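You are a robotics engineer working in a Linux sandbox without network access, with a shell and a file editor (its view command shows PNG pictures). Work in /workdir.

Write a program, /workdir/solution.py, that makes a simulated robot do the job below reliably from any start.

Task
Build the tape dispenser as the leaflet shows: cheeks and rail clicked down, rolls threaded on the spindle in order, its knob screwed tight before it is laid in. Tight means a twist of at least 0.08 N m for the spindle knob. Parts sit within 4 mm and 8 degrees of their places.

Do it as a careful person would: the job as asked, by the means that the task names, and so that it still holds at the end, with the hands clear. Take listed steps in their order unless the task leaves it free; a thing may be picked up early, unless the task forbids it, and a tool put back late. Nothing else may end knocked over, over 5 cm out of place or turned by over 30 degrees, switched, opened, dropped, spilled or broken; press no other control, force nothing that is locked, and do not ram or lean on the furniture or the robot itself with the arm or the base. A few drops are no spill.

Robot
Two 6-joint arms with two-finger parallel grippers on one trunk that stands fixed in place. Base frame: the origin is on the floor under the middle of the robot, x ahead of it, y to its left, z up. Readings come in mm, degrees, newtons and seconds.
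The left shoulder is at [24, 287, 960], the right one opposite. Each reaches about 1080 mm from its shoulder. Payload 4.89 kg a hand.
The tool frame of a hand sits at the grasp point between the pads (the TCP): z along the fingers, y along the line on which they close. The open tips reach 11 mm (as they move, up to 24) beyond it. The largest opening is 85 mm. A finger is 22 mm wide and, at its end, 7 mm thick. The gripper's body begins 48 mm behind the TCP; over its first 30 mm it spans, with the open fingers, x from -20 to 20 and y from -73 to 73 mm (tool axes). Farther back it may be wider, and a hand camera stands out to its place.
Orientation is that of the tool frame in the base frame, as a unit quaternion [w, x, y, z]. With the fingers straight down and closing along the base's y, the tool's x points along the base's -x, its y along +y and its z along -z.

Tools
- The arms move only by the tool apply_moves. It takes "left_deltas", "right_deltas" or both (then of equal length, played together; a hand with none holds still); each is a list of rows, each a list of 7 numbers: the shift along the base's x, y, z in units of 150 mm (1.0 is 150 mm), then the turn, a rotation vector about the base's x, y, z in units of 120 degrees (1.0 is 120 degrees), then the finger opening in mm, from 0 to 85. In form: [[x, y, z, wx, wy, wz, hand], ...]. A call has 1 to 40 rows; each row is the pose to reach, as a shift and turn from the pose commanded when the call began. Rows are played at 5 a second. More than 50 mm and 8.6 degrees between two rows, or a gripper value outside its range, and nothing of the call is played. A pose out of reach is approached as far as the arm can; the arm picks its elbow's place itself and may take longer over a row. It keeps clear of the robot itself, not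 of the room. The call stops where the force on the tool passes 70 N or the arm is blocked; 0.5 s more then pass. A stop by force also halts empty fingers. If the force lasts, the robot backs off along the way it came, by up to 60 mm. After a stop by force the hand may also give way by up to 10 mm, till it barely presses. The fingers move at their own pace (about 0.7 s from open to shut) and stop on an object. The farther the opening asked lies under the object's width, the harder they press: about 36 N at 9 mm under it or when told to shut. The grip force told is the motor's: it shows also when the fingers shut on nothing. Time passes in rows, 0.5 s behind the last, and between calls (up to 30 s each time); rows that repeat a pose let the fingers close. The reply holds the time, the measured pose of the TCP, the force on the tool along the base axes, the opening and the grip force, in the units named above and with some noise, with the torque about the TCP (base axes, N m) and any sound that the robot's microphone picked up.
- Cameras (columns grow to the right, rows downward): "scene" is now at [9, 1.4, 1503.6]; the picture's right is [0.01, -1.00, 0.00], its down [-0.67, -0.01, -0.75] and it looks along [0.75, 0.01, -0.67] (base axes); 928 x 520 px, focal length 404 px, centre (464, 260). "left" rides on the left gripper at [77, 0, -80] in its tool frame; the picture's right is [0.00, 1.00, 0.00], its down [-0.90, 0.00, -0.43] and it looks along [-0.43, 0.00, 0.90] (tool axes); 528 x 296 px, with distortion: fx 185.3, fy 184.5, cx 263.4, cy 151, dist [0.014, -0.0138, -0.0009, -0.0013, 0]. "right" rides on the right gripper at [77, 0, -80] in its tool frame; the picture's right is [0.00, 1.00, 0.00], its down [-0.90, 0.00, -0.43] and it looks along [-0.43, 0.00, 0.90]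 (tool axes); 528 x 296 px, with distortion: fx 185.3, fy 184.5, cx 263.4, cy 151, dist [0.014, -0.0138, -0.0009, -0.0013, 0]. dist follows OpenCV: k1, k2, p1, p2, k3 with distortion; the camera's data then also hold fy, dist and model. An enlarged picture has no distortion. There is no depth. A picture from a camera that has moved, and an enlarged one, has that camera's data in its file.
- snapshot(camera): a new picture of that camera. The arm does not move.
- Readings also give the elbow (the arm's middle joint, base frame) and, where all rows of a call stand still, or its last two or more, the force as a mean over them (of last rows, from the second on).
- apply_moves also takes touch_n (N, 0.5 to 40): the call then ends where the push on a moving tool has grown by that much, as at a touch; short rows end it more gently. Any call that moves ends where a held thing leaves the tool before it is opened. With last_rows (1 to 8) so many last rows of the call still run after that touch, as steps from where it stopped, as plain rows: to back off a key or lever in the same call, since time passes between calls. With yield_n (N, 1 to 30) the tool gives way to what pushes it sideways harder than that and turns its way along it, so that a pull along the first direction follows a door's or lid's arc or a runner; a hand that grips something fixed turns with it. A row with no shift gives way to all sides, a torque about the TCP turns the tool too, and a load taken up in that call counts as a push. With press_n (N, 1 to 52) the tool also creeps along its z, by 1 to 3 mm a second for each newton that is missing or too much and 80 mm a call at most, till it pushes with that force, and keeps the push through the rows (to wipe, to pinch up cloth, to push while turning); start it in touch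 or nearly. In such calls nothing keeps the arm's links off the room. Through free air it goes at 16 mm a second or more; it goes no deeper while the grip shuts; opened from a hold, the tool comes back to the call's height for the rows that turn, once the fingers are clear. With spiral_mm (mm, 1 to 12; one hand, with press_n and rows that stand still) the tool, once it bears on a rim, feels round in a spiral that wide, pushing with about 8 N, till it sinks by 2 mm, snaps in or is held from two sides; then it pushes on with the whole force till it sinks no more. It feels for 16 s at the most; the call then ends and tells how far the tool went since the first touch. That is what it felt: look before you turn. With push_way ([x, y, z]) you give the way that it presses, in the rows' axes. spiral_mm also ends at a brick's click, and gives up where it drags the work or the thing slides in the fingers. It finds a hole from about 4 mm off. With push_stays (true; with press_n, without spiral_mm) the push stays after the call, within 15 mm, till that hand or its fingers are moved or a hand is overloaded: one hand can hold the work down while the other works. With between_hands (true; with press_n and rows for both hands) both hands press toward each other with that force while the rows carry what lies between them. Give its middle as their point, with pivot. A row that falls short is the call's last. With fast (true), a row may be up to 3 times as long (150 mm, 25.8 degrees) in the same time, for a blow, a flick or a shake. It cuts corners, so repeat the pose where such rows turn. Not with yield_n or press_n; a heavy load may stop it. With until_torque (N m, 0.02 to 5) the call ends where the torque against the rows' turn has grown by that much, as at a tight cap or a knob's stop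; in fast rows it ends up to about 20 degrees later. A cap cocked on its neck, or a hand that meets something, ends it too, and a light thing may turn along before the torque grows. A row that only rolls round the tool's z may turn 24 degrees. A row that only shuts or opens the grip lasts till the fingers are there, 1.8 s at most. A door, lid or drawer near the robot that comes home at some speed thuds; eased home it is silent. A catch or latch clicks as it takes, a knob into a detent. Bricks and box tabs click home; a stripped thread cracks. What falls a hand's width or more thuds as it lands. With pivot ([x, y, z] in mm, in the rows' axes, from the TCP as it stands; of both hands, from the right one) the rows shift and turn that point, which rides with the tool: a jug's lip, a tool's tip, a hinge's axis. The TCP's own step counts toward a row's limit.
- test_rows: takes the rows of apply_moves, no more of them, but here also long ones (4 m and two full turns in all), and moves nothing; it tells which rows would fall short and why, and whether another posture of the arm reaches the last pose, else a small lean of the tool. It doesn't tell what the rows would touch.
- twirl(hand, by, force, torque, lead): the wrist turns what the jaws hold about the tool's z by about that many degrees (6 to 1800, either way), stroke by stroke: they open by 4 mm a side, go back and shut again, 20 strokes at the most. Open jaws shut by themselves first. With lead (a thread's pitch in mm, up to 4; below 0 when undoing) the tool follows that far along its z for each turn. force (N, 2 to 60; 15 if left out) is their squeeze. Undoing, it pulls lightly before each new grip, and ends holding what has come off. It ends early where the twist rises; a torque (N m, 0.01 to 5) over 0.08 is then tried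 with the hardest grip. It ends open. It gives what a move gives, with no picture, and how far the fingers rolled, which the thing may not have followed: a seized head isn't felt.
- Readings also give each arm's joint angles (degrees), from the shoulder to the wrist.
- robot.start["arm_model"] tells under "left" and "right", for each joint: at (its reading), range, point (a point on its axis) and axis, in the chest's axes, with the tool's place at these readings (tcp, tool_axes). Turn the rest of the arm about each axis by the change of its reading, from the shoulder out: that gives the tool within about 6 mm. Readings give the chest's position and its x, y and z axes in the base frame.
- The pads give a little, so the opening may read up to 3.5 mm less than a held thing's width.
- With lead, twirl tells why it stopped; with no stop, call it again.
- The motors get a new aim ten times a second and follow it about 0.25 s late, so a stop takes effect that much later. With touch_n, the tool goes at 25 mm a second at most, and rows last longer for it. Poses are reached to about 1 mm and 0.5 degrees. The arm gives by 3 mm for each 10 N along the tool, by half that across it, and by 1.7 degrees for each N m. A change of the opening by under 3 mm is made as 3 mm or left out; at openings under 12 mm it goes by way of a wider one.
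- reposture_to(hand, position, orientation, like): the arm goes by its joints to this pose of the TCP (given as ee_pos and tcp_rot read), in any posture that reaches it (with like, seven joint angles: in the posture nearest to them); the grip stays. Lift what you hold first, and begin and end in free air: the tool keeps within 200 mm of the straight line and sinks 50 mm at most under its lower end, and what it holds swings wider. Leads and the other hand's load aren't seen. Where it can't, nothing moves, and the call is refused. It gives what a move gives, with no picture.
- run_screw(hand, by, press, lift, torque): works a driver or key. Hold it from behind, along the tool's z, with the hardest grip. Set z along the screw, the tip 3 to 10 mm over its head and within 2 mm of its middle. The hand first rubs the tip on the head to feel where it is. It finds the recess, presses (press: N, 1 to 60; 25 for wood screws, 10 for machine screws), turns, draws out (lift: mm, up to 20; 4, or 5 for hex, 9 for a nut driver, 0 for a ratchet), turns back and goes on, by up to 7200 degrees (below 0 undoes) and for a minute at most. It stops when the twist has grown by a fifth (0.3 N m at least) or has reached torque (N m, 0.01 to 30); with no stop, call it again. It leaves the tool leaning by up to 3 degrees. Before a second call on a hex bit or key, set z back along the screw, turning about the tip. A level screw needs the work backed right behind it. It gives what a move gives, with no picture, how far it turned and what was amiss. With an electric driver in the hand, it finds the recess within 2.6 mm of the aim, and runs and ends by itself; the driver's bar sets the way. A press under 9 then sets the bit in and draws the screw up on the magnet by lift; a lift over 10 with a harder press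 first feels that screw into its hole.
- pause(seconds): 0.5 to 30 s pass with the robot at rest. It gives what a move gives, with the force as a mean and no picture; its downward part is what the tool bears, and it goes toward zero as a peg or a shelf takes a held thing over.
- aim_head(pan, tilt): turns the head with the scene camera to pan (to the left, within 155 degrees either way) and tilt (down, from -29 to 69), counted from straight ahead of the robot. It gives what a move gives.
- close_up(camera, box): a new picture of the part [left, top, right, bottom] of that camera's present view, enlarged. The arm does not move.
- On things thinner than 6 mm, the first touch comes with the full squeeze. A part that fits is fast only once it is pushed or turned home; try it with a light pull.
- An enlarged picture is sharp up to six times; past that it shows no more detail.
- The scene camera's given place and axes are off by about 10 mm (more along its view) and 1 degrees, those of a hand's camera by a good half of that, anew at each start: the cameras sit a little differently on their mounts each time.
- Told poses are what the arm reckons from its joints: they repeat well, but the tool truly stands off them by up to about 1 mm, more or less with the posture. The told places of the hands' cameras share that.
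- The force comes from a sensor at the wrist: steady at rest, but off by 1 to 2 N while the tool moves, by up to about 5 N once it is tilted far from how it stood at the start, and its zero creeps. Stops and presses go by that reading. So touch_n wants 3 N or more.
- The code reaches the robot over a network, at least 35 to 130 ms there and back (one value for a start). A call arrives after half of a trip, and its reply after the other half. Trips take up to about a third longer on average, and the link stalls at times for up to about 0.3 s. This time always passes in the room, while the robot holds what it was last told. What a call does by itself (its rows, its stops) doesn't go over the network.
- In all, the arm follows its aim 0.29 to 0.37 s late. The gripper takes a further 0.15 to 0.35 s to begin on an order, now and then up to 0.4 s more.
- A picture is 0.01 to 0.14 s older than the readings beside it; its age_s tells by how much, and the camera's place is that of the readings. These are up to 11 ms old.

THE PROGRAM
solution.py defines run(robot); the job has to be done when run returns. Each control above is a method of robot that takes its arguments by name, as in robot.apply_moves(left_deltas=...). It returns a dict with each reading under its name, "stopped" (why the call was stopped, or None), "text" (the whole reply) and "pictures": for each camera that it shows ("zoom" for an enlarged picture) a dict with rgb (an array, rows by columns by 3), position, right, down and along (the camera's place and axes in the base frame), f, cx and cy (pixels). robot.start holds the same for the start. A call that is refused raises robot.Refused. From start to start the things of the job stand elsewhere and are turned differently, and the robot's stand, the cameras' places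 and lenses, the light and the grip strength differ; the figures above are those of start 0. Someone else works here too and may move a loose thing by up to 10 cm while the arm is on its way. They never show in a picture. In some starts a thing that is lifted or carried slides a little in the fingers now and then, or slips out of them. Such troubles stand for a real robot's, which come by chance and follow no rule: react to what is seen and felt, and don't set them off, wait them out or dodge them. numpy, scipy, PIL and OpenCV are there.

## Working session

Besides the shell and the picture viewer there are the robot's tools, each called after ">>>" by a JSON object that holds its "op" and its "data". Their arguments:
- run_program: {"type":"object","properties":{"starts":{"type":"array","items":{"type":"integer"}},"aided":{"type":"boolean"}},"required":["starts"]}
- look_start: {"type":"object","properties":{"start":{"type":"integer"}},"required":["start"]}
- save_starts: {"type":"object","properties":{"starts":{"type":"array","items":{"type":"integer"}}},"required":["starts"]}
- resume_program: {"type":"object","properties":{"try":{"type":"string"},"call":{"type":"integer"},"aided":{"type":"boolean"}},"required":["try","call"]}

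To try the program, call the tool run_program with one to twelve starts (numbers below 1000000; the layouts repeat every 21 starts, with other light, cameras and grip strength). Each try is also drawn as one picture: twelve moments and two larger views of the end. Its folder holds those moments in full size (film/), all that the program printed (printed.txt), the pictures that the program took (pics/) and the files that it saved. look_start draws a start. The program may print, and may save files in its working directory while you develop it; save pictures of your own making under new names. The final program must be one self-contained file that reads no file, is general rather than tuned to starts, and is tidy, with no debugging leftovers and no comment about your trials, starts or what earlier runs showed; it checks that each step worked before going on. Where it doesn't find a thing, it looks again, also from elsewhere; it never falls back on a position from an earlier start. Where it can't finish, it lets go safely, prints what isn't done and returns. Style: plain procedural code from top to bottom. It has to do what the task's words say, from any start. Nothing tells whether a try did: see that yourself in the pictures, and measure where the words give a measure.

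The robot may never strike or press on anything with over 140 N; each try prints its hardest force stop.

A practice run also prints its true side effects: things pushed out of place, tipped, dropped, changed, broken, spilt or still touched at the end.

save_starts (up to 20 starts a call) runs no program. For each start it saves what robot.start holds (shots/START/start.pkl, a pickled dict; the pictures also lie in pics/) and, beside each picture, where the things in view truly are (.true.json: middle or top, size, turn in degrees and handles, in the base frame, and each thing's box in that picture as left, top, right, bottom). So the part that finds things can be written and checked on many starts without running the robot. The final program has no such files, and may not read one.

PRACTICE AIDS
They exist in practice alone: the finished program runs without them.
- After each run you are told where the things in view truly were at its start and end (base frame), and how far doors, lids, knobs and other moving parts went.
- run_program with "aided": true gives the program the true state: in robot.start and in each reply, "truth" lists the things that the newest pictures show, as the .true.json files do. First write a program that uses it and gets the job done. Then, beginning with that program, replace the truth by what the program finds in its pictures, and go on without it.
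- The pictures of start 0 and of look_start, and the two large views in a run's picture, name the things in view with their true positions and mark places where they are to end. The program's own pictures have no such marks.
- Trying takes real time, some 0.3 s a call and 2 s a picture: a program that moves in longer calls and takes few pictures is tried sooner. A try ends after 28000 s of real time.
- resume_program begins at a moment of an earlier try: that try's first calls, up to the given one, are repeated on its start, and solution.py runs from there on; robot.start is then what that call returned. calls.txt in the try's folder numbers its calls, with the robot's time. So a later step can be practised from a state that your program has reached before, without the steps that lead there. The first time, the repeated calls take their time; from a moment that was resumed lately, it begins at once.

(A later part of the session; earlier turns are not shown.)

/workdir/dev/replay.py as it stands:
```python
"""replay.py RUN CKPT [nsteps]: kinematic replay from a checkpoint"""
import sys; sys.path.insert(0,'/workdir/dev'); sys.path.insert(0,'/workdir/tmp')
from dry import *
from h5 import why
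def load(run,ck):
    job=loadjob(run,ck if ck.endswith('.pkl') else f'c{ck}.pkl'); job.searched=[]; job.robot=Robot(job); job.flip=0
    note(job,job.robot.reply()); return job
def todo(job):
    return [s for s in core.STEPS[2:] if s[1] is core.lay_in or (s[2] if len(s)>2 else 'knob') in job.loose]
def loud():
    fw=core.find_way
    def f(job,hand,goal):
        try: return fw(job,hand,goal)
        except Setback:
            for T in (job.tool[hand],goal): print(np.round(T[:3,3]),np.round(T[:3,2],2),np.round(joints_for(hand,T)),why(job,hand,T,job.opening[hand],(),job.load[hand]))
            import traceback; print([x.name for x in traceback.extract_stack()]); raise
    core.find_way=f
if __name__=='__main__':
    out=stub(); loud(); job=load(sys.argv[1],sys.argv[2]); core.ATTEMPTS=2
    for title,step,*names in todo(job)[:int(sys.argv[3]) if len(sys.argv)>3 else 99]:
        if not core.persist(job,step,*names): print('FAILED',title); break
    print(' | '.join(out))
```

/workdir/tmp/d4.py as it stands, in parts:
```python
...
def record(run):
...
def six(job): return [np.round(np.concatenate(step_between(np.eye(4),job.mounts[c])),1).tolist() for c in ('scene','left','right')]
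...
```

```bash
cd /workdir && cat src/70_grasp.py; cat tmp/d3.py tmp/d4.py tmp/d5.py
```

```text
# ---------------------------------------------------------------- choosing grasps

FINGER_PLAY = 18.0
STAND_OFF = 75.0
GIVE = 0.45
SPINS = np.array([turn(Z, yaw) for yaw in range(0, 360, 15)])
ROUND = SPINS[:12, :3, 0]
# lines on which the fingers can close: a point between the pads, the line's direction, the width there
PINCHES = {
    "cheek": [((0, 0, 15), X, 54), ((13, 0, 26), Z, 52), ((-13, 0, 26), Z, 52), ((0, 0, 27), Y, 14)],
    "rail": [((x, 0, 12), way, width) for x in (-33, 0, 33) for way, width in ((Z, 24), (Y, 14))],
    "end of cheek": [((0, 0, z), X, 54) for z in (2, 28)] + [((x, 0, 26), Z, 52) for x in (-24, -19, 19, 24)],
    "end of rail": [((x, 0, 12), way, width) for x in (-41, 41) for way, width in ((Z, 24), (Y, 14))],
    "roll": [((0, 0, ROLL_HEIGHT / 2), way, 44) for way in ROUND],
    "knob": [((0, 0, 27), way, 36) for way in ROUND],
    "spindle": [((0, 0, z), way, 28) for way in ROUND for z in (70, 105, 115)],
    "rolls": [((0, 0, FLANGE_TOP + 3 * ROLL_HEIGHT), way, 44) for way in ROUND],
}


def pinch(point, approach, closing, width, tilt, depth, across=0.0):
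    """A grasp that comes along `approach`, tilted about the closing line, with a point `depth` behind the tips."""
    frame = shift(*point)
    frame[:3, :3] = np.column_stack([np.cross(closing, approach), closing, approach])
    return SimpleNamespace(hold=frame @ turn(Y, tilt) @ shift(-across, 0, depth - tip_reach(width)),
                           width=width, opening=min(width + FINGER_PLAY, 85), tilt=tilt)


def fingertips_on(point, tool):
    """A tool pose, turned as the given one, in which the lowest edge of the shut fingertips bears on a point."""
    edge = np.clip(-8 * tool[2, :2], -1, 1) * [9, 5]
    return shift(*point - tool[:3, 3]) @ tool @ shift(*-edge, -tip_reach(0))


def grasps_from_above(kind, pose, pinches, tilts):
    """Grasps, in a thing's frame, that keep the fingertips just off the level on which it rests.
    They close level, unless the thing lies askew."""
    down, floor, grasps = -pose[2, :3], lowest_of(kind, pose), []
    for (point, way, width), sign, tilt in product(pinches, (1, -1), tilts):
        slant = abs(way @ down)
        if slant < (0.13 if np.abs(down).max() > 0.99 or SHAPES[kind][0].round else 0.7):
            rise = place(pose, point)[2] - floor - slant * (width / 2 + 12)
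            across = -tilt / 7.5 if rise < 18 else 0.0
            spare = rise - 1.5 - (11 - abs(across)) * abs(np.sin(np.radians(tilt)))
            depth = np.clip(spare / max(np.cos(np.radians(tilt)), 0.1), 3, 10)
            grasps.append(pinch(point, unit(down - (down @ way) * way), sign * way, width, tilt, depth, across))
    return grasps


def ease(job, hand, tools, opening, lift, near):
    """How well an arm can come to each tool pose and go from it, along the fingers and straight up: below zero
    not at all, then up to 1 with more room and less stretch. The things named in `near` need only be missed."""
    ways = np.stack([tools, backed(tools, 25), backed(tools, 50), raised(tools, lift / 2), raised(tools, lift)], 1)
    rating = np.minimum(joint_room(joints_for(hand, ways)).reshape(len(ways), -1).min(1) / 20, 1)
    for skip, least, plenty in ((near, 4, 16), ((), 0.5, 1.5)):
        good = rating > 0
        if good.any():
            clear = clearance(job, hand, ways[good], opening, None, skip, True)
            rating[good] = np.minimum(rating[good], (clear.reshape(good.sum(), -1).min(1) - least) / (plenty - least))
    return rating


def rate_grasps(job, hand, pose, grasps, lift, near):
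    ratings = np.full(len(grasps), -1.0)
    for opening in {grasp.opening for grasp in grasps}:
        which = [index for index, grasp in enumerate(grasps) if grasp.opening == opening]
        ratings[which] = ease(job, hand, pose @ np.array([grasps[index].hold for index in which]), opening, lift, near)
    return ratings


def plan_carry(job, name, grasps, goals, lift, host, hands=HANDS):
    """Ways to carry a thing to one of some goal poses with one grasp, the best first.
    Of grasps that differ only by a turn of the thing, just the handiest one is tried."""
    plans, pose, middle = [], job.things[name], middle_of(kind_of(name))
    gone = supposing(job, things={name: None})
    for hand in hands:
        picking, tried = rate_grasps(job, hand, pose, grasps, 30, (name, "table", "base")), set()
        for index in np.argsort(-picking)[:np.sum(picking > 0)]:
            grasp = grasps[index]
            sort = (grasp.tilt, grasp.width, round(grasp.hold[2, 3]), round(np.linalg.norm(grasp.hold[:3, 3] - middle)))
            if sort not in tried:
                tried.add(sort)
                placing = ease(gone, hand, goals @ grasp.hold, grasp.width + FINGER_PLAY, lift, (host, "table"))
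                joints = joints_for(hand, goals @ grasp.hold) - joints_for(hand, pose @ grasp.hold)
                worth = np.minimum(placing, picking[index]) - np.nan_to_num(np.abs(joints).sum(1)) / 2500
                worth += waver(job) - abs(grasp.tilt) / 600
                plans += [SimpleNamespace(hand=hand, grasp=grasp, goal=goal, worth=value)
                          for goal, value in zip(goals[placing > 0], worth[placing > 0])]
    return sorted(plans, key=lambda plan: -plan.worth)


def best(plans):
    return max(plans, key=lambda plan: plan.worth, default=None)


# ---------------------------------------------------------------- taking things and letting them go

def open_to(job, hand, opening):
    if abs(job.asked[hand] - min(opening, 85)) > 1:
        set_fingers(job, hand, opening)


def stand_off(job, hand, tool):
    """The farthest pose behind a grasp that the arm can take, from where its camera sees the thing."""
    poses = np.array([backed(tool, distance) for distance in np.arange(STAND_OFF, 49, -12.5)])
    free = clearance(job, hand, poses, job.opening[hand]) > 4
    return poses[free.argmax() if free.any() else -1]


def move_in(job, hand, tool):
    """Brings open fingers to a grasp along their own direction, and stops at a touch."""
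    entry = backed(tool, min(45, apart(job.tool[hand], tool)[0]))
    follow(job, hand, np.concatenate([straight(job.tool[hand], entry), straight(entry, tool)]), 8, touch_n=7)


def reach_for(job, hand, name, grasp):
    """Puts the open fingers round a thing, looking at it on the way and again when they are there."""
    open_to(job, hand, grasp.opening)
    travel(job, hand, stand_off(job, hand, job.things[name] @ grasp.hold))
    look_again(job, hand, name)
    move_in(job, hand, job.things[name] @ grasp.hold)
    if look_again(job, hand, name) > 2:
        move_in(job, hand, job.things[name] @ grasp.hold)


def shut_on(job, hand, name, grasp):
    """Shuts the fingers on a thing that they straddle. A single roll is a card tube and is held lightly."""
    set_fingers(job, hand, grasp.width - (4 if name in ROLLS else 14))
    gap = job.opening[hand]
    if abs(gap - grasp.width) > 5 or is_empty(job, hand):
        open_to(job, hand, max(gap + 10, grasp.opening))
        raise Setback(f"the fingers closed to {gap:.0f} mm at the {name}")


def is_empty(job, hand):
    return job.opening[hand] < job.asked[hand] + 1.3


def grip(job, hand, name, grasp, pose):
    """Makes a thing between the fingers the hand's load; the pads centre it."""
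    seen = inverse(job.tool[hand]) @ pose
    shut_on(job, hand, name, grasp)
    job.load[hand] = SimpleNamespace(name=name, grip=shift(y=inverse(grasp.hold)[1, 3] - seen[1, 3]) @ seen,
                                     width=grasp.width)
    job.things.pop(name, None)


def take(job, hand, name, grasp):
    reach_for(job, hand, name, grasp)
    grip(job, hand, name, grasp, job.things[name])
    glide(job, hand, raised(job.tool[hand], 25), 10)


def held_pose(job, hand):
    return job.tool[hand] @ job.load[hand].grip


def tool_for(job, hand, pose):
    """The tool pose that brings a hand's load to a pose."""
    return pose @ inverse(job.load[hand].grip)


def check_load(job, hand):
    if is_empty(job, hand):
        raise Setback(f"the {job.load[hand].name} slipped out of the {hand} hand")


def slide_of(job, hand, views, reach, swing=0):
    """One guess at how a held thing has slid between the pads and swung about the closing line, with its worth.
    What the pictures hardly show, such as a move along the line of sight, is taken to be small."""
    load, tool, pose = job.load[hand], job.tool[hand], held_pose(job, hand)
    freedom, middle = np.zeros((6, 4)), shift(*middle_of(kind_of(load.name)))
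    freedom[:3, :3], freedom[3:, 3] = tool[:3, :3], tool[:3, 1]
    pads = shift(z=tip_reach(load.width) - 6)
    rough = fit(job, views, load.name, tool @ pads @ turn(Y, swing) @ inverse(pads) @ load.grip, reach, freedom)
    found = fit(job, views, load.name, rough.pose, 2, freedom)
    seen = freedom.T @ np.concatenate(step_between(pose @ middle, found.pose @ middle))
    if not found.sightings or np.linalg.norm(seen[:3]) > 23:
        return 0.0, pose
    rates = np.vstack([edges.rates * (edges.trust / edges.scale)[:, None] for edges in found.sightings])
    shown = 30 * len(found.sightings) * rates.T @ rates / len(rates)
    x, _, z = np.radians((inverse(pads) @ load.grip @ middle)[:3, 3])
    unusual = np.array([[1, 0, 0, -z], [0, 1, 0, 0], [0, 0, 1, x], [0, 0, 0, 1]]) / 2
    slide = np.zeros(4)
    for _ in range(4):
        slide = np.linalg.solve(shown + unusual.T @ unusual * 4 / (4 + np.sum((unusual @ slide) ** 2)), shown @ seen)
    doubt = min(np.linalg.norm(unusual @ slide) / 80, 0.09) + (seen - slide) @ shown @ (seen - slide) / 100
    centre = shift(*(pose @ middle)[:3, 3])
    return found.support - doubt, centre @ nudge(freedom @ slide) @ inverse(centre) @ pose


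def look_at_load(job, hand, cameras):
    """Finds how a held thing sits in the hand. After a setback it may have swung far round between the pads."""
    check_load(job, hand)
    load = job.load[hand]
    views = [picture_of(job, camera, kind_of(load.name), held_pose(job, hand), 10) for camera in cameras]
    worth, pose = max([slide_of(job, hand, views, reach) for reach in (3, 6, 10, 15)], key=lambda guess: guess[0])
    if worth < 0.47 and job.setbacks:
        guesses = [(worth, pose)] + [slide_of(job, hand, views, 7, swing) for swing in (-50, -35, -20, 20, 35, 50)]
        worth, pose = max(guesses, key=lambda guess: guess[0] + colour_merit(job, views[0], load.name, guess[1]) / 3)
    keep(job, load.name, views[0], held_pose(job, hand), pose, views[1:])
    trace("in hand", load.name, *cameras, round(worth, 2), round(job.opening[hand], 1),
          np.round(np.ravel(step_between(load.grip @ shift(*middle_of(kind_of(load.name))), inverse(job.tool[hand]) @ pose @ shift(*middle_of(kind_of(load.name))))), 1)[[0, 1, 2, 4]])
    load.grip = inverse(job.tool[hand]) @ pose


def let_go(job, hand):
    """Opens the fingers and draws them back."""
    job.load[hand] = None
    open_to(job, hand, job.opening[hand] + FINGER_PLAY)
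    glide(job, hand, backed(job.tool[hand], 50), 12)


def feel_to(job, hand, tool, touch):
    """Moves the tool straight to a pose till the force on it grows by `touch`. Tells whether it did."""
    poses = paced(straight(job.tool[hand], tool), 4.5)
    for batch in np.array_split(poses, len(poses) // 39 + 1):
        stopped = send(job, hand, [*batch, batch[-1]], touch_n=touch)["stopped"]
        if stopped and "as much as was asked" not in stopped:
            raise Setback(f"the {hand} arm was stopped: {stopped}")
        if stopped:
            return True
    return False


def height_over(job, hand, goal):
    """How far the middle of a hand's load is above its place in a goal pose."""
    middle = middle_of(kind_of(job.load[hand].name))
    return place(held_pose(job, hand), middle)[2] - place(goal, middle)[2]


def lower(job, hand, goal):
    """Lowers the load straight to a pose till it touches, and returns how high above the pose it does."""
    touched = feel_to(job, hand, raised(tool_for(job, hand, goal), -7), 4)
    check_load(job, hand)
    trace("touch", touched, round(height_over(job, hand, goal), 1))
    return height_over(job, hand, goal) if touched else -np.inf


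def upward_force(job, hand):
    return note(job, job.robot.pause(seconds=0.5))[hand + "_contact_force"][2]


def press(job, hand, force, **options):
    """Pushes straight down till the wrist reads a force."""
    send(job, hand, [job.tool[hand]] * 10, press_n=float(force), push_way=[0, 0, -1], **options)
    say(job, hand, job.tool[hand], f"press {force:.0f}")


def bear(job, hand, force):
    """Raises or lowers the springy arm, which is in touch, so that the wrist reads about this force."""
    for _ in range(2):
        send(job, hand, [raised(job.tool[hand], GIVE * (upward_force(job, hand) - force))] * 3)


# ---------------------------------------------------------------- handing over

def grippers_apart(first, second):
    """The gap between two open grippers at their grasps of one thing, the second also on its way there."""
    own, other = [gripper_balls(round(grasp.opening)) for grasp in (first, second)]
    coming = np.array([backed(second.hold, distance) for distance in (0, 20, 45)])
    gaps = cdist(place(first.hold, own[:, :3]), place(coming, other[:, :3]).reshape(-1, 3))
    return (gaps - own[:, 3:] - np.tile(other[:, 3], 3)).min()


def meeting_place(job, name, giver, first, second):
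    """A pose of a thing, low over the table, at which both hands can hold it; None if there is none."""
    taker, kind = OTHER[giver], kind_of(name)
    across = unit(first.hold[:3, 2] - second.hold[:3, 2]) * (1 if giver == "right" else -1)
    up = -unit(first.hold[:3, 2] + second.hold[:3, 2])
    level = np.eye(4)
    level[:3, :3] = np.cross(across, up), across, up
    turns = np.array([turn(Z, yaw) @ turn(Y, pitch) @ turn(X, roll) @ level @ shift(*-middle_of(kind))
                      for yaw, pitch, roll in product(range(-60, 61, 20), (0, -25), (0, -20, 20))])
    turns = turns[np.maximum((turns @ first.hold)[:, 2, 2], (turns @ second.hold)[:, 2, 2]) < UPWARD]
    spots = np.vstack([grid((-220, 0), (-520, 520), 55, height) for height in (60, 95, 140, 190)])
    spots = place(job.things["table"], spots)
    spots = spots[(np.abs(spots[:, 1]) < 260) & (room_at(job, spots) > 55)]
    poses = np.tile(turns, (len(spots), 1, 1))
    poses[:, :3, 3] += np.repeat(spots, len(turns), 0)
    room = np.min([joint_room(joints_for(hand, backed(poses @ grasp.hold, distance)))
                   for hand, grasp in ((giver, first), (taker, second)) for distance in (0, STAND_OFF)], 0)
    below = np.minimum(room_at(job, spots * [1, 1, 0] + TABLE_HEIGHT * Z, ("table",)),
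                       inset_of(place(inverse(job.things["table"]), spots)) - 75)
    worth = np.minimum(room, 20) + np.repeat(np.minimum(below, 60) / 5 - (spots[:, 2] - TABLE_HEIGHT) / 8, len(turns))
    order = np.argsort(-np.where(room > 3, worth, -np.inf))[:np.sum(room > 3)]
    for batch in np.array_split(order[:1800], 30):
        for hand, grasp in ((giver, first), (taker, second)):
            for distance in (0, STAND_OFF):
                tools = backed(poses[batch] @ grasp.hold, distance)
                batch = batch[clearance(job, hand, tools, grasp.opening, None, (name,), True) > 20]
        for pose in poses[batch[:8]]:
            waiting = supposing(job, tool={giver: pose @ first.hold}, opening={giver: first.width})
            tools = np.array([backed(pose @ second.hold, distance) for distance in (0, STAND_OFF)])
            if clearance(waiting, taker, tools, second.opening, None, (name,)).min() > 3:
                return pose
    return None


def hand_over(job, giver, grasp, meeting):
    taker, name = OTHER[giver], job.load[giver].name
    open_to(job, taker, grasp.opening)
    travel(job, giver, tool_for(job, giver, meeting))
    travel(job, taker, stand_off(job, taker, meeting @ grasp.hold))
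    look_at_load(job, giver, [giver, taker])
    move_in(job, taker, held_pose(job, giver) @ grasp.hold)
    grip(job, taker, name, grasp, held_pose(job, giver))
    let_go(job, giver)
    park(job, giver)
import sys,glob,pickle,os; sys.path.insert(0,'/workdir/dev')
from replay import *
for d in sorted(glob.glob('/workdir/runs/0[34][0-9]_*')):
    cs=sorted(glob.glob(d+'/c*.pkl'),key=lambda f:int(os.path.basename(f)[1:-4]))
    if not cs or d.split('/')[-1]<'033': continue
    j=pickle.load(open(cs[0],'rb'))
    ih={h:[] for h in HANDS}
    import re
    for l in open(d+'/trace.txt'):
        m=re.match(r'\d+ in hand (roll \w+|knob|cheek \w+|rail) (left|right) [\d.]+ [\d.]+ \[\s*(\S+)\s+(\S+)',l)
        if m: ih[m[2]].append(float(m[4]))
    print(d.split('/')[-1],*[np.round(np.concatenate(step_between(np.eye(4),j.mounts[c])),1).tolist() for c in ('left','right')],*[round(np.median(v),1) if v else None for v in ih.values()])
"""d4.py RUN: record the calibration's inputs"""
import sys; sys.path.insert(0,'/workdir/dev')
from resurvey import *
import copy
core.trace=lambda *a: None
class Done(Exception): pass
def record(run):
    r=Film(run); job=begin(r); r.job=job; rec=SimpleNamespace(views=[])
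    core.follow=lambda job,hand,path,*a,**k: job.tool.__setitem__(hand,path[-1])
    cu,cal=core.close_up,core.calibrate
    def close_up(job,camera,points):
        v=cu(job,camera,points)
        if camera!='scene':
            job.tool[camera]=v.told@inverse(HAND_CAMERA); v.balls=whole_view(job,camera).balls; rec.views.append(v)
        return v
    def calibrate(job,sightings):
        rec.things=dict(job.things); rec.sightings=sightings; cal(job,sightings); raise Done
    core.close_up,core.calibrate=close_up,calibrate
    try: core.survey(job)
    except Done: pass
    core.close_up,core.calibrate=cu,cal
    del job.robot; rec.job=job
    for v in rec.views+[f.view for _,f in rec.sightings]: v.maps={}; v.rgb=v.rgb.astype(np.uint8)
    job.reply=None; job.lenses={c:{k:v for k,v in l.items() if k!='rgb'} for c,l in job.lenses.items()}
    pickle.dump(rec,open(f'/workdir/tmp/cal_{run}.pkl','wb'))
    return rec
def loadrec(run):
    rec=pickle.load(open(f'/workdir/tmp/cal_{run}.pkl','rb'))
    for v in rec.views+[f.view for _,f in rec.sightings]: v.rgb=v.rgb.astype(np.float32)
    return rec
def six(job): return [np.round(np.concatenate(step_between(np.eye(4),job.mounts[c])),1).tolist() for c in ('scene','left','right')]
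if __name__=='__main__':
    for run in sys.argv[1:]:
        rec=record(run); print(run,*six(rec.job),flush=True)
    rec=loadrec(run)
    mont([drawall(rec.job,v) for v in rec.views],2,760)
import sys; sys.path.insert(0,'/workdir/tmp')
from d4 import *
rec=loadrec(sys.argv[1]); job=rec.job; views=rec.views; sightings=rec.sightings
def rnd(radius,widths,show=False):
    close=[]
    for k,view in enumerate(views):
        row=[]
        for name in [name for name in PARTS if name in job.things]:
            if in_picture(view, project(view, eye_of(job, view), centre_of(job, name))[0], 20):
                found = find_again(job, name, view, radius, 0)
                if found:
                    f=fit(job, [view], name, found.pose, 4, UPRIGHT)
                    close += [(name, edges) for edges in f.sightings]
                    e=f.sightings[0]; m=((project(view,eye_of(job,view),place(job.things[name],e.local))[0]-e.pixels)*e.normals).sum(1)-e.aim
                    row.append(f"{name[-6:]} {(mid(name,f.pose)-centre_of(job,name)).round(1).tolist()} {np.sqrt(np.mean((m*e.trust/np.hypot(e.scale,1.7))**2)):.2f}")
        if show: print(k,view.camera,view.told[:3,3].round(),' | '.join(row))
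    adjust_cameras(job, sightings + close, widths)
    print(len(close),*six(job),flush=True)
print(*six(job))
rnd(8,(1.5,0.7,0.4),True)
for i in range(3): rnd(8,(1.5,0.7,0.4),i==2)
```

```bash
cd /workdir && python tmp/d3.py; python tmp/d4.py 040_start302; python tmp/d5.py 040_start302 | head -12
```

```text
033_start10 [-0.9, -1.7, -1.3, -0.2, -0.3, -1.0] [-0.4, 9.3, 6.9, 0.1, 0.2, 0.1] 0.4 -1.7
033_start11 [-1.8, 5.9, -7.6, 0.5, -0.1, -0.3] [-6.2, -1.4, -2.0, 0.2, 0.3, -0.1] -0.2 None
033_start3 [-3.0, 0.8, -0.8, -0.3, 0.1, -0.3] [-2.1, 3.9, -1.8, -0.2, -0.2, 0.2] 0.2 -0.3
033_start5 [-0.8, -2.8, -6.5, -0.6, -0.3, -0.2] [-5.1, -1.7, 6.7, -0.8, -0.3, -0.3] 0.5 0.6
033_start7 [-1.3, -1.1, -7.8, -0.2, -0.5, 0.2] [5.2, 2.8, -0.4, 0.3, 0.2, -0.1] None 0.8
033_start9 [-6.6, -1.7, -9.7, -0.1, -0.0, -0.6] [1.5, 0.4, -5.9, -0.2, 0.0, 0.4] -0.2 0.7
034_start0 [-3.3, 2.6, -2.7, 0.0, 0.7, -0.5] [3.4, -1.8, 1.4, -0.0, 0.7, 0.1] 0.6 -0.2
034_start13 [6.1, 0.5, -0.6, -0.4, -0.2, -0.5] [4.9, 1.0, 8.1, 0.2, 0.2, -0.3] -0.1 -0.1
034_start2 [-0.1, 4.5, -0.3, -0.4, -0.4, 0.8] [-0.2, 7.9, -0.5, 0.0, -0.3, -0.6] -0.3 0.2
034_start6 [-6.1, 1.6, -3.2, 0.1, 0.4, 0.2] [1.7, -3.7, -8.6, -0.7, -0.5, 0.2] -0.4 -0.9
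034_start7 [-1.4, -0.2, -9.0, -0.1, -0.5, 0.4] [5.3, 3.2, -0.1, 0.4, 0.0, 0.1] -0.2 -0.4
034_start8 [2.3, 2.1, -14.4, 1.0, 0.1, 0.2] [5.6, -4.1, 0.2, 0.1, -0.3, 0.3] 0.2 0.2
035_start2 [-0.1, 4.5, -0.3, -0.4, -0.4, 0.8] [-0.2, 7.9, -0.5, 0.0, -0.3, -0.6] None -0.2
036_start23 [3.9, -1.8, 5.0, -0.6, 0.1, -0.3] [-1.3, 2.7, 7.4, -0.1, 0.1, -0.6] 0.0 0.7
036_start32 [0.6, 1.7, -8.1, 0.0, -0.0, 0.1] [-0.4, -1.7, 0.4, 0.0, -0.2, 0.9] None 0.6
036_start35 [2.3, 0.8, -12.0, -0.1, -0.1, 0.7] [3.3, -3.4, -5.2, 0.2, -0.5, -0.1] -0.2 0.8
036_start36 [0.4, 0.7, -12.1, -0.1, -0.1, 0.2] [-3.1, 3.9, -8.2, -0.2, -0.3, 0.6] 0.4 -0.0
036_start37 [0.1, 4.5, 0.6, -0.1, -0.3, -0.1] [-0.7, 4.6, 8.3, -0.3, 0.3, -0.1] -0.4 0.0
036_start39 [-1.2, 0.2, -0.3, 0.0, -0.3, 0.2] [5.0, 3.0, 4.1, -0.1, -0.2, 0.5] 0.5 0.4
037_start106 [-1.5, -5.6, -1.5, 0.0, -0.0, -0.0] [5.8, 2.6, -2.3, 0.1, 0.1, -0.1] -0.9 -0.4
037_start109 [2.0, 0.5, -0.1, -0.2, 0.3, -0.3] [-4.1, 0.4, -13.7, -0.1, -0.8, 0.1] -0.2 -0.9
037_start117 [-1.1, 5.8, 2.0, 0.2, 0.2, -0.2] [-1.9, -5.4, -5.0, -0.6, -0.0, -0.3] 0.2 -0.4
037_start122 [0.1, -1.6, 3.9, -1.0, -0.4, 0.2] [1.6, 4.3, -7.9, 0.3, -0.3, 0.4] 0.1 0.6
037_start124 [0.1, 3.2, -7.6, -0.2, -0.1, 0.4] [-3.2, -4.7, -18.7, -0.9, 0.4, -0.8] 0.7 0.0
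037_start37 [0.0, 4.5, 0.5, -0.1, -0.3, -0.1] [-0.7, 4.5, 8.1, -0.4, 0.3, -0.1] -0.3 -0.0
038_start109 [2.0, 0.5, -0.1, -0.2, 0.3, -0.3] [-4.1, 0.4, -13.7, -0.1, -0.8, 0.1] -0.6 -1.1
039_start109 [2.3, 0.8, -0.4, -0.2, 0.2, -0.2] [-3.8, 0.7, -13.8, -0.0, -0.9, 0.1] -0.1 -0.4
039_start203 [4.0, 2.5, -1.4, -0.1, -0.0, -0.0] [8.6, 3.5, 1.7, -0.0, 0.2, -0.4] 0.5 0.6
039_start215 [3.6, 6.8, -4.5, -0.2, 0.3, -0.9] [-1.1, -6.8, 3.5, 0.0, 0.2, 0.2] 0.0 0.0
039_start228 [1.5, 6.2, -9.6, -1.1, -0.1, 0.1] [5.9, -0.2, 1.0, -0.2, -0.0, 0.1] -0.1 1.1
039_start233 [3.0, 4.8, 0.5, 0.3, -0.4, 0.4] [-6.2, 0.2, -11.8, -0.3, 0.0, -0.3] 0.3 0.0
039_start240 [-3.0, 0.0, 3.1, 0.3, 0.2, 0.3] [5.0, 6.0, 8.0, -0.1, 0.4, -0.1] 0.3 -0.6
040_start301 [-2.7, 3.2, 0.1, -0.3, 0.4, -0.3] [-0.1, 2.1, -8.7, 0.4, 0.4, 0.1] 0.0 -0.6
040_start302 [4.4, 0.8, -12.3, -0.7, -0.3, -0.0] [-6.6, 5.8, 1.8, 1.1, 0.3, 0.9] 1.4 -4.0
040_start304 [5.3, 2.5, 8.2, 0.0, 0.2, -0.4] [2.2, -0.8, 7.1, -0.3, -0.0, 0.5] 0.7 0.7
040_start305 [-1.1, -0.3, 0.1, -0.8, 0.3, -0.4] [2.6, -0.9, -7.2, -0.5, -0.3, -0.5] 0.3 -0.3
040_start307 [5.3, 0.8, -5.3, -0.7, -0.2, 0.0] [-0.1, 7.8, -10.5, -0.0, -0.4, 0.1] 0.0 -0.1
040_start309 [-6.4, -0.8, -17.2, 0.3, 0.4, 0.8] [1.3, 0.5, -8.3, 0.3, -0.1, -0.5] 0.4 0.4
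040_start302 [4.4, -5.2, 15.4, -0.4, 0.0, 0.5] [4.4, 0.8, -12.2, -0.7, -0.3, -0.0] [-6.6, 5.9, 1.8, 1.1, 0.3, 0.9]
[4.4, -5.2, 15.4, -0.4, 0.0, 0.5] [4.4, 0.8, -12.2, -0.7, -0.3, -0.0] [-6.6, 5.9, 1.8, 1.1, 0.3, 0.9]
0 left [ 627.   56. 1011.] base [-1.7, 0.2, 1.4] 0.14 | ek two [0.2, -0.3, -0.6] 0.11 | rail [-0.4, -0.2, 0.2] 0.11 | knob [0.6, -1.0, -2.9] 0.16 | yellow [3.1, -5.2, -6.0] 0.22 |  green [1.0, -3.1, -1.9] 0.18 | l teal [1.1, -1.9, -2.7] 0.20
1 left [ 703.  -19. 1072.] base [0.3, -1.0, -1.5] 0.29 | pindle [-0.3, -2.0, -2.1] 0.14 | ek two [-0.2, -0.4, 0.3] 0.11 | rail [0.1, 0.1, -0.6] 0.13 | orange [-0.1, -1.0, -1.0] 0.10 | yellow [1.2, -3.5, -8.6] 0.26 |  green [-0.1, -1.4, -1.5] 0.15 | l teal [0.2, -1.2, -3.7] 0.21
2 left [ 807.   91. 1010.] base [1.7, -4.1, -4.2] 0.27 | knob [-0.8, -1.6, -3.9] 0.34 | yellow [0.7, -3.4, -3.6] 0.25 |  green [-0.1, -3.8, -3.0] 0.14 | l teal [-0.1, -2.6, -4.0] 0.15 | purple [0.4, -3.1, -2.1] 0.13
3 left [ 7.530e+02 -1.000e+00  1.072e+03] base [3.0, -2.6, -4.3] 0.31 | ek two [-0.3, -1.0, 4.6] 0.17 | knob [0.6, -0.9, -3.1] 0.32 | yellow [1.4, -4.3, -9.8] 0.23 |  green [1.2, -2.1, -3.0] 0.19 | l teal [1.1, -0.9, -4.2] 0.18 | purple [1.3, -1.9, -2.1] 0.12
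4 right [ 723. -101. 1027.] ek two [1.3, 1.7, 0.5] 0.56 | yellow [0.6, 0.5, -0.8] 0.17 |  green [1.0, 0.1, -5.6] 0.66 | l teal [1.1, 1.0, -2.9] 0.19
5 right [ 579. -101. 1073.] ek two [1.5, 1.0, -1.9] 0.17 | knob [2.5, 3.2, -7.4] 0.38 | yellow [2.6, -0.3, -5.4] 0.18 |  green [-1.1, 0.4, 1.2] 0.15 | l teal [1.1, 0.6, -2.1] 0.15
6 right [ 784.  -38. 1027.] base [-0.1, 1.2, -0.6] 0.34 | knob [-2.5, 2.1, -5.6] 0.42 | yellow [-1.2, -0.2, -5.4] 0.27 |  green [-1.5, 2.5, -2.4] 0.45 | l teal [0.3, 1.9, -5.6] 0.45
7 right [ 784. -324. 1011.] base [-0.5, 3.5, -0.9] 0.47 | ek two [-1.5, 2.9, -2.9] 0.25 | knob [-1.9, 5.0, -3.9] 0.20 | yellow [1.1, 4.1, -4.6] 0.31 | l teal [0.0, 5.5, -5.8] 0.17
47 [4.7, -5.5, 15.8, -0.4, 0.0, 0.6] [4.4, 0.9, -11.9, -0.7, -0.3, -0.0] [-7.3, 5.9, 2.6, 1.2, 0.4, 1.0]
47 [4.6, -6.1, 16.8, -0.4, 0.0, 0.6] [4.3, 0.9, -11.7, -0.7, -0.3, -0.0] [-7.5, 5.9, 2.8, 1.2, 0.5, 1.0]
47 [4.7, -5.7, 16.0, -0.4, 0.0, 0.5] [4.3, 1.0, -11.8, -0.6, -0.3, -0.0] [-7.5, 6.0, 2.8, 1.2, 0.5, 1.0]Traceback (most recent call last):
  File "/workdir/tmp/d5.py", line 21, in <module>
    for i in range(3): rnd(8,(1.5,0.7,0.4),i==2)
                       ~~~^^^^^^^^^^^^^^^^^^^^^^
  File "/workdir/tmp/d5.py", line 18, in rnd
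    print(len(close),*six(job),flush=True)
    ~~~~~^^^^^^^^^^^^^^^^^^^^^^^^^^^^^^^^^
BrokenPipeError: [Errno 32] Broken pipe
Exception ignored on flushing sys.stdout:
BrokenPipeError: [Errno 32] Broken pipe
```

View /workdir/tmp/m.png

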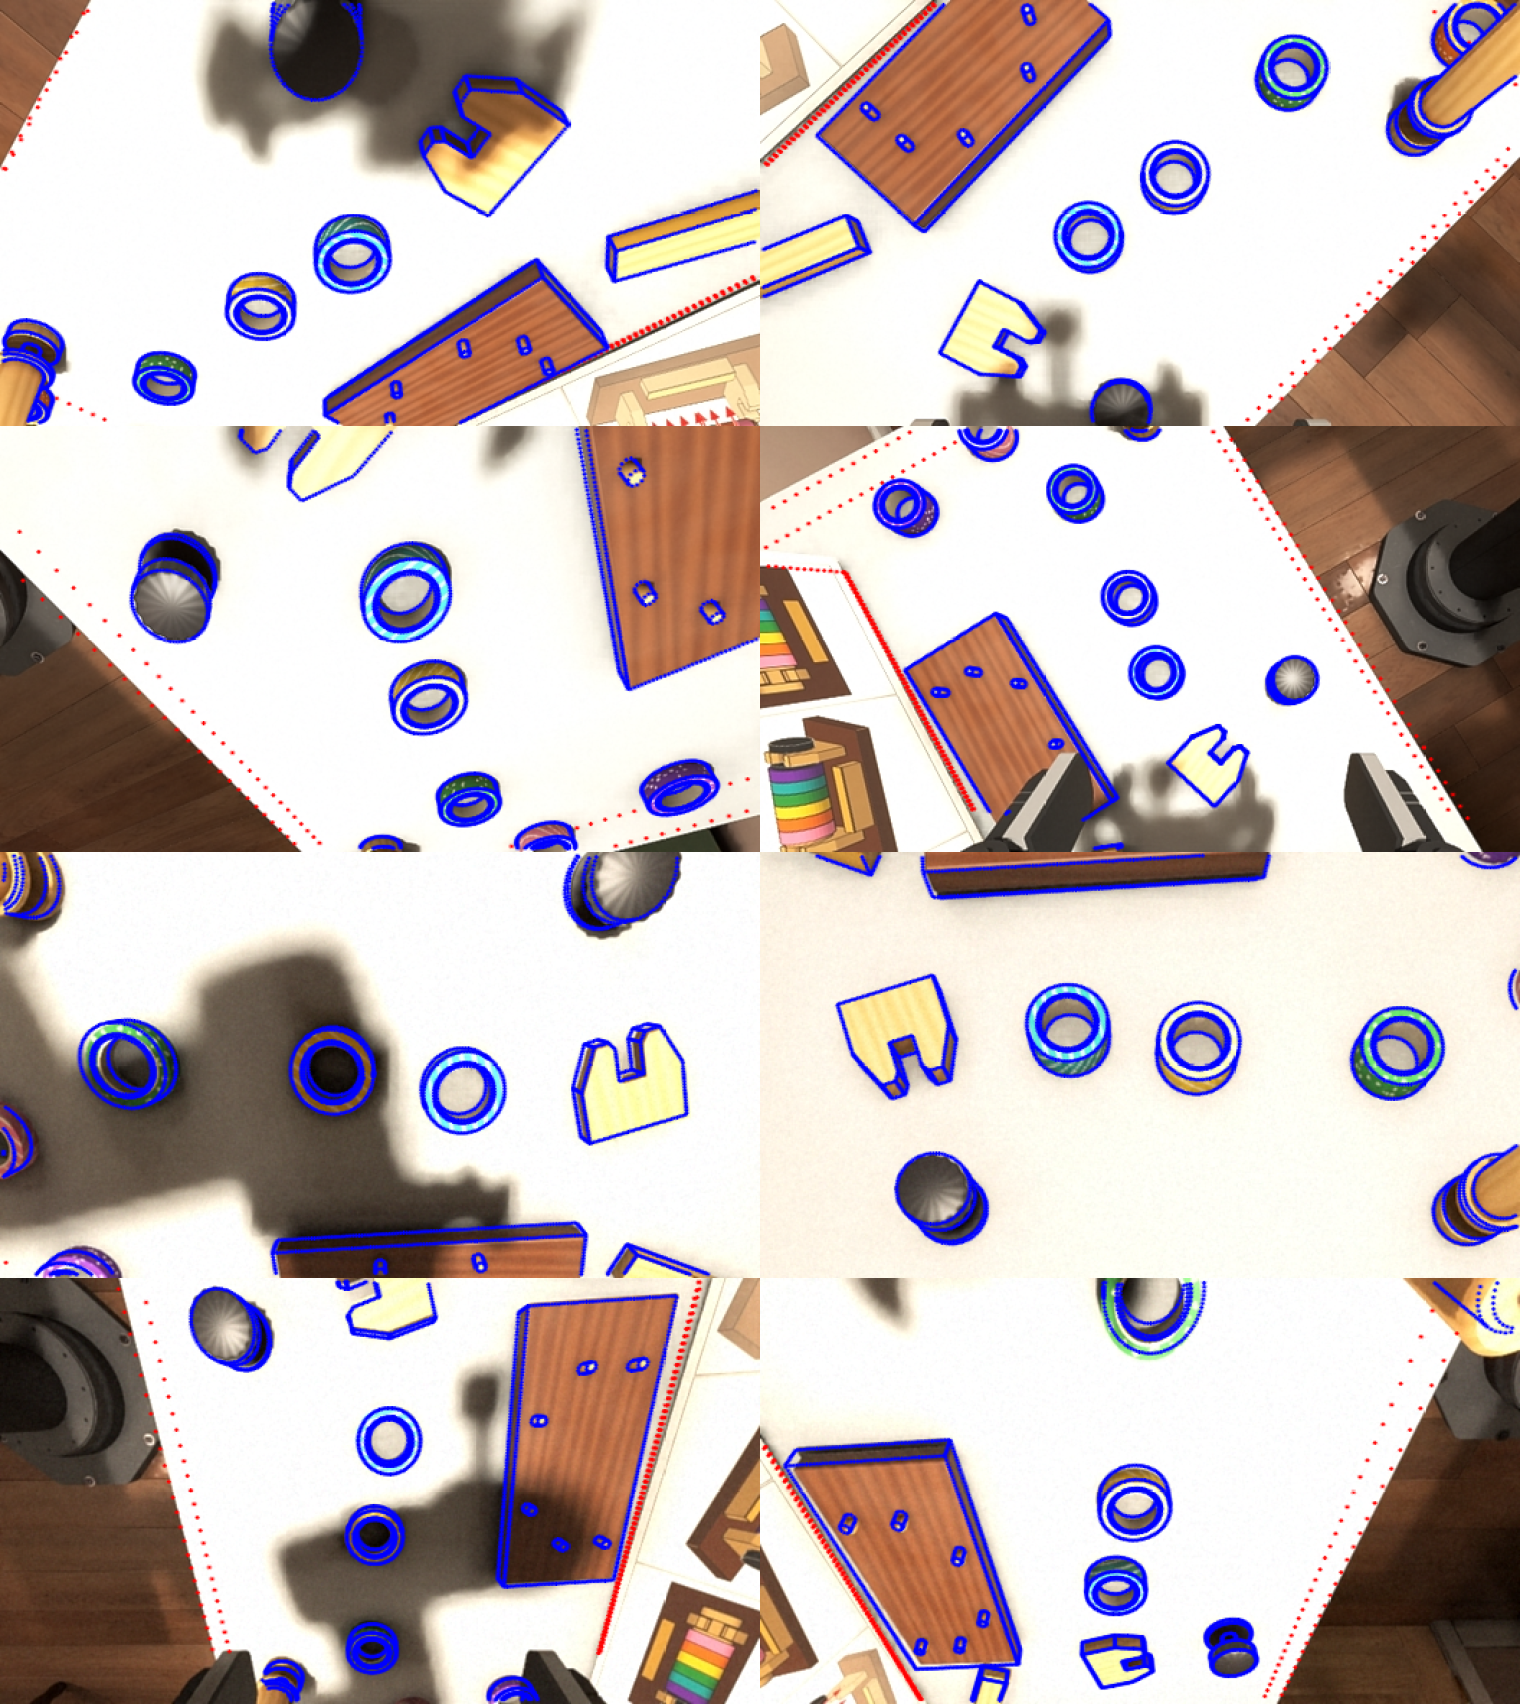

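```bash
cd /workdir && cat src/40_motion.py; cat dev/resurvey.py; ls runs/040_start302 | head -20; head -30 runs/040_start302/calls.txt
```

```text
# ---------------------------------------------------------------- moving

def note(job, reply):
    """Keeps a reply's readings, and counts the clicks that are heard."""
    job.reply = reply
    job.clicks += any(sound in str(reply.get("heard")) for sound in ("snap", "click"))
    for hand in HANDS:
        w, x, y, z = reply[hand + "_tcp_rot"]
        job.tool[hand] = shift(*reply[hand + "_ee_pos"])
        job.tool[hand][:3, :3] = Rotation.from_quat([x, y, z, w]).as_matrix()
        job.opening[hand] = float(np.clip(reply[hand + "_finger_gap"], 0, 85))
    return reply


def send(job, hand, tools, **options):
    """Plays tool poses as the rows of one call."""
    moves, spins = step_between(job.tool[hand], np.reshape(tools, (-1, 4, 4)))
    rows = np.column_stack([moves / 150, spins / 120, np.full(len(moves), job.asked[hand])])
    return note(job, job.robot.apply_moves(**{hand + "_deltas": rows.tolist()}, **options))


def paced(path, pace):
    """Poses along a path, at most `pace` mm from each other, closer together at both ends."""
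    distances, angles = apart(path[:-1], path[1:])
    spent = np.append(0, np.cumsum(np.maximum(distances / pace, angles / min(7.5, pace / 3)) + 1e-6))
    slow = min(2.0, spent[-1] / 2)
    times = np.linspace(0, spent[-1] + 2 * slow, int(spent[-1] + 2 * slow) + 2)[1:]
    eased = np.interp(times, [0, slow, 2 * slow, times[-1] - 2 * slow + 1e-9, times[-1] - slow, times[-1]],
                      [0, slow / 4, slow, spent[-1] - slow, spent[-1] - slow / 4, spent[-1]])
    poses = []
    for position in np.interp(eased, spent, np.arange(len(path))):
        index = min(int(position), len(path) - 2)
        move, spin = step_between(path[index], path[index + 1])
        pose = turn(spin, position - index) @ path[index]
        pose[:3, 3] = path[index, :3, 3] + (position - index) * move
        poses.append(pose)
    return np.array(poses)


def follow(job, hand, path, pace=40.0, **options):
    """Moves along a path and checks that the tool got there. If the arm was held up, it keeps farther off next time."""
    poses = paced(path, pace)
    for batch in np.array_split(poses, len(poses) // 39 + 1):
        stopped = send(job, hand, [*batch, batch[-1]], **options)["stopped"]
        if stopped:
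            job.girth += 8 * ("blocked" in stopped)
            raise Setback(f"the {hand} arm was stopped: {stopped}")
    distance, angle = apart(job.tool[hand], path[-1])
    if distance > 6 or angle > 4:
        job.girth += 8
        raise Setback(f"the {hand} arm fell short by {distance:.0f} mm and {angle:.0f} degrees")


def glide(job, hand, goal, pace=15.0):
    follow(job, hand, straight(job.tool[hand], goal), pace)


def set_fingers(job, hand, opening):
    job.asked[hand] = float(np.clip(opening, 0, 85))
    return send(job, hand, [job.tool[hand]] * 2)


def arc(hand, start, end, height):
    """A way that turns the wrist as its joints would, while the tool rises to a height and goes straight across."""
    first, last = joints_for(hand, np.array([start, end]))
    length = np.linalg.norm(end[:3, 3] - start[:3, 3])
    shares = np.linspace(0, 1, int(max(length / 14, np.abs(last - first).max() / 3)) + 2)[:, None]
    across = arm_at(hand, first + shares * (last - first))[0]
    if height is not None:
        across[:, :3, 3] = start[:3, 3] + shares * (end[:3, 3] - start[:3, 3])
        across[:, 2, 3] = np.maximum(across[:, 2, 3], height)
    return np.concatenate([straight(start, across[0], 10), across[1:-1], straight(across[-1], end, 10)])


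def passable(job, hand, path, margin, rise=0.15):
    """Whether a path keeps a margin from everything; near its ends it may keep as little as they do."""
    joints = joints_for(hand, path)
    if joint_room(joints).min() < -3 or np.abs(np.diff(joints, axis=0)).max() > 20:
        return False
    clear = clearance(job, hand, path, job.opening[hand], job.load[hand])
    gone = np.append(0, np.cumsum(apart(path[:-1], path[1:])[0]))
    wanted = np.minimum(clear[0] + rise * gone, clear[-1] + rise * (gone[-1] - gone)) - 1.5
    return bool(np.all(clear >= np.minimum(wanted, margin)))


def find_way(job, hand, goal):
    """A free path for the tool. A load is carried as low as it can be."""
    start, heights = job.tool[hand], [TABLE_HEIGHT + rise for rise in (0, 60, 90, 120, 160, 200, 250, 320)]
    ways = heights + [None] if job.load[hand] else [None] + heights
    direct = [arc(hand, start, goal, height) for height in ways]
    for path in direct:
        if passable(job, hand, path, 14):
            return path
    chance = np.random.default_rng(0)
    halfway = joints_for(hand, np.array([start, goal])).mean(0)
    stops = arm_at(hand, halfway + chance.normal(0, [14, 14, 18, 30, 25, 50], (400, 6)))[0]
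    stops = stops[(stops[:, 2, 2] < UPWARD) & (clearance(job, hand, stops, job.opening[hand], job.load[hand]) > 25)]
    detours = apart(start, stops)[0] + apart(goal, stops)[0]
    for stop in stops[np.argsort(detours)][:80:2]:
        for height in (None, TABLE_HEIGHT + 120):
            path = np.concatenate([arc(hand, start, stop, height), arc(hand, stop, goal, height)])
            if passable(job, hand, path, 10):
                return path
    for path in direct:
        if passable(job, hand, path, 6, 0.03):
            return path
    raise Setback(f"no free way for the {hand} arm")


def travel(job, hand, goal):
    follow(job, hand, find_way(job, hand, goal), 30.0 if job.load[hand] else 45.0)


def park(job, hand):
    """Takes an arm out of the head camera's way, swung outward where there is room for that."""
    goal, wide = arm_at(hand, [PARKED, PARKED + [-28, 8, -6, 2, 0, -28]])[0]
    if clearance(job, hand, wide, 85)[0] > 95:
        goal = wide
    if apart(job.tool[hand], goal)[0] > 10:
        travel(job, hand, goal)


"""resurvey.py RUN...: the survey again, on the pictures that a run took"""
import sys; sys.path.insert(0,'/workdir/dev')
from dry import *
class Film(Robot):
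    def __init__(s,run):
        s.rows=0; s.width={h:0 for h in HANDS}
        s.files=[f for f in sorted(glob.glob(f'/workdir/runs/{run}/pics/*.png')) if '/000_' not in f]
        s.scenes=[f for f in s.files if f.endswith('scene.png')]; s.files=[f for f in s.files if f not in s.scenes]
        pics={c:loadpic(f'/workdir/runs/{run}/pics/000_{c}') for c in PICTURE_SIZE}
        s.job=SimpleNamespace(tool={h:arm_at(h,PARKED)[0][0] for h in HANDS},asked={h:85. for h in HANDS})
        s.start=s.reply(pictures=pics)
    def snapshot(s,camera): return {'pictures':{camera:loadpic(s.scenes.pop(0) if len(s.scenes)>1 else s.scenes[0])}}
    def close_up(s,camera,box): return {'pictures':{'zoom':loadpic(s.files.pop(0))}}
def resurvey(run):
    r=Film(run); job=begin(r); r.job=job
    f=core.follow
    core.follow=lambda job,hand,path,*a,**k: job.tool.__setitem__(hand,path[-1])
    core.survey(job); core.follow=f
    return job
if __name__=='__main__':
    import cProfile,pstats
    core.trace=lambda *a: None if a[0]=='again' else print(*a,end='; ')
    p=cProfile.Profile(); p.enable(); job=resurvey(sys.argv[1]); p.disable(); print()
    pstats.Stats(p).sort_stats('cumtime').print_stats(int(sys.argv[2]))
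c105.pkl
c160.pkl
c254.pkl
c26.pkl
c32.pkl
c342.pkl
c362.pkl
c382.pkl
c410.pkl
c431.pkl
c469.pkl
c502.pkl
c69.pkl
calls.txt
end.pkl
film
film.png
fit_0032.jpg
fit_0038.jpg
fit_0040.jpg
1 2.7 s apply_moves
2 5.5 s apply_moves
3 5.5 s snapshot
4 8.0 s close_up
5 8.1 s close_up
6 8.1 s close_up
7 42.3 s apply_moves
8 42.3 s close_up
9 48.9 s apply_moves
10 49.0 s close_up
11 57.5 s apply_moves
12 57.6 s close_up
13 64.4 s apply_moves
14 64.4 s close_up
15 68.6 s apply_moves
16 72.8 s apply_moves
17 72.9 s close_up
18 79.6 s apply_moves
19 79.7 s close_up
20 84.9 s apply_moves
21 89.8 s apply_moves
22 89.9 s close_up
23 96.7 s apply_moves
24 96.7 s close_up
25 101.1 s apply_moves
26 124.4 s snapshot
27 125.7 s close_up
28 125.7 s close_up
29 125.8 s close_up
30 132.6 s apply_moves
```

```bash
cd /workdir && cat > tmp/d6.py <<'EOF'
import sys; sys.path.insert(0,'/workdir/tmp')
from d4 import *
import os
for run in sys.argv[1:]:
    if os.path.exists(f'/workdir/tmp/cal_{run}.pkl'): continue
    try:
        rec=record(run); print(run,*six(rec.job),flush=True)
    except Exception as e: print(run,'ERR',repr(e),flush=True)
EOF
A=$(ls runs | grep -E '^(033|034|036|037|039|040)_' | grep -v -E '033_start7|037_start37|037_start109' | awk 'NR%2==0'); B=$(ls runs | grep -E '^(033|034|036|037|039|040)_' | grep -v -E '033_start7|037_start37|037_start109' | awk 'NR%2==1')
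export OMP_NUM_THREADS=1 OPENBLAS_NUM_THREADS=1
(python tmp/d6.py $A > tmp/a.log 2>&1 &) ; timeout 570 python tmp/d6.py $B > tmp/b.log 2>&1; cat tmp/a.log tmp/b.log | wc -l; grep ERR tmp/a.log tmp/b.log
```

```text
16
```

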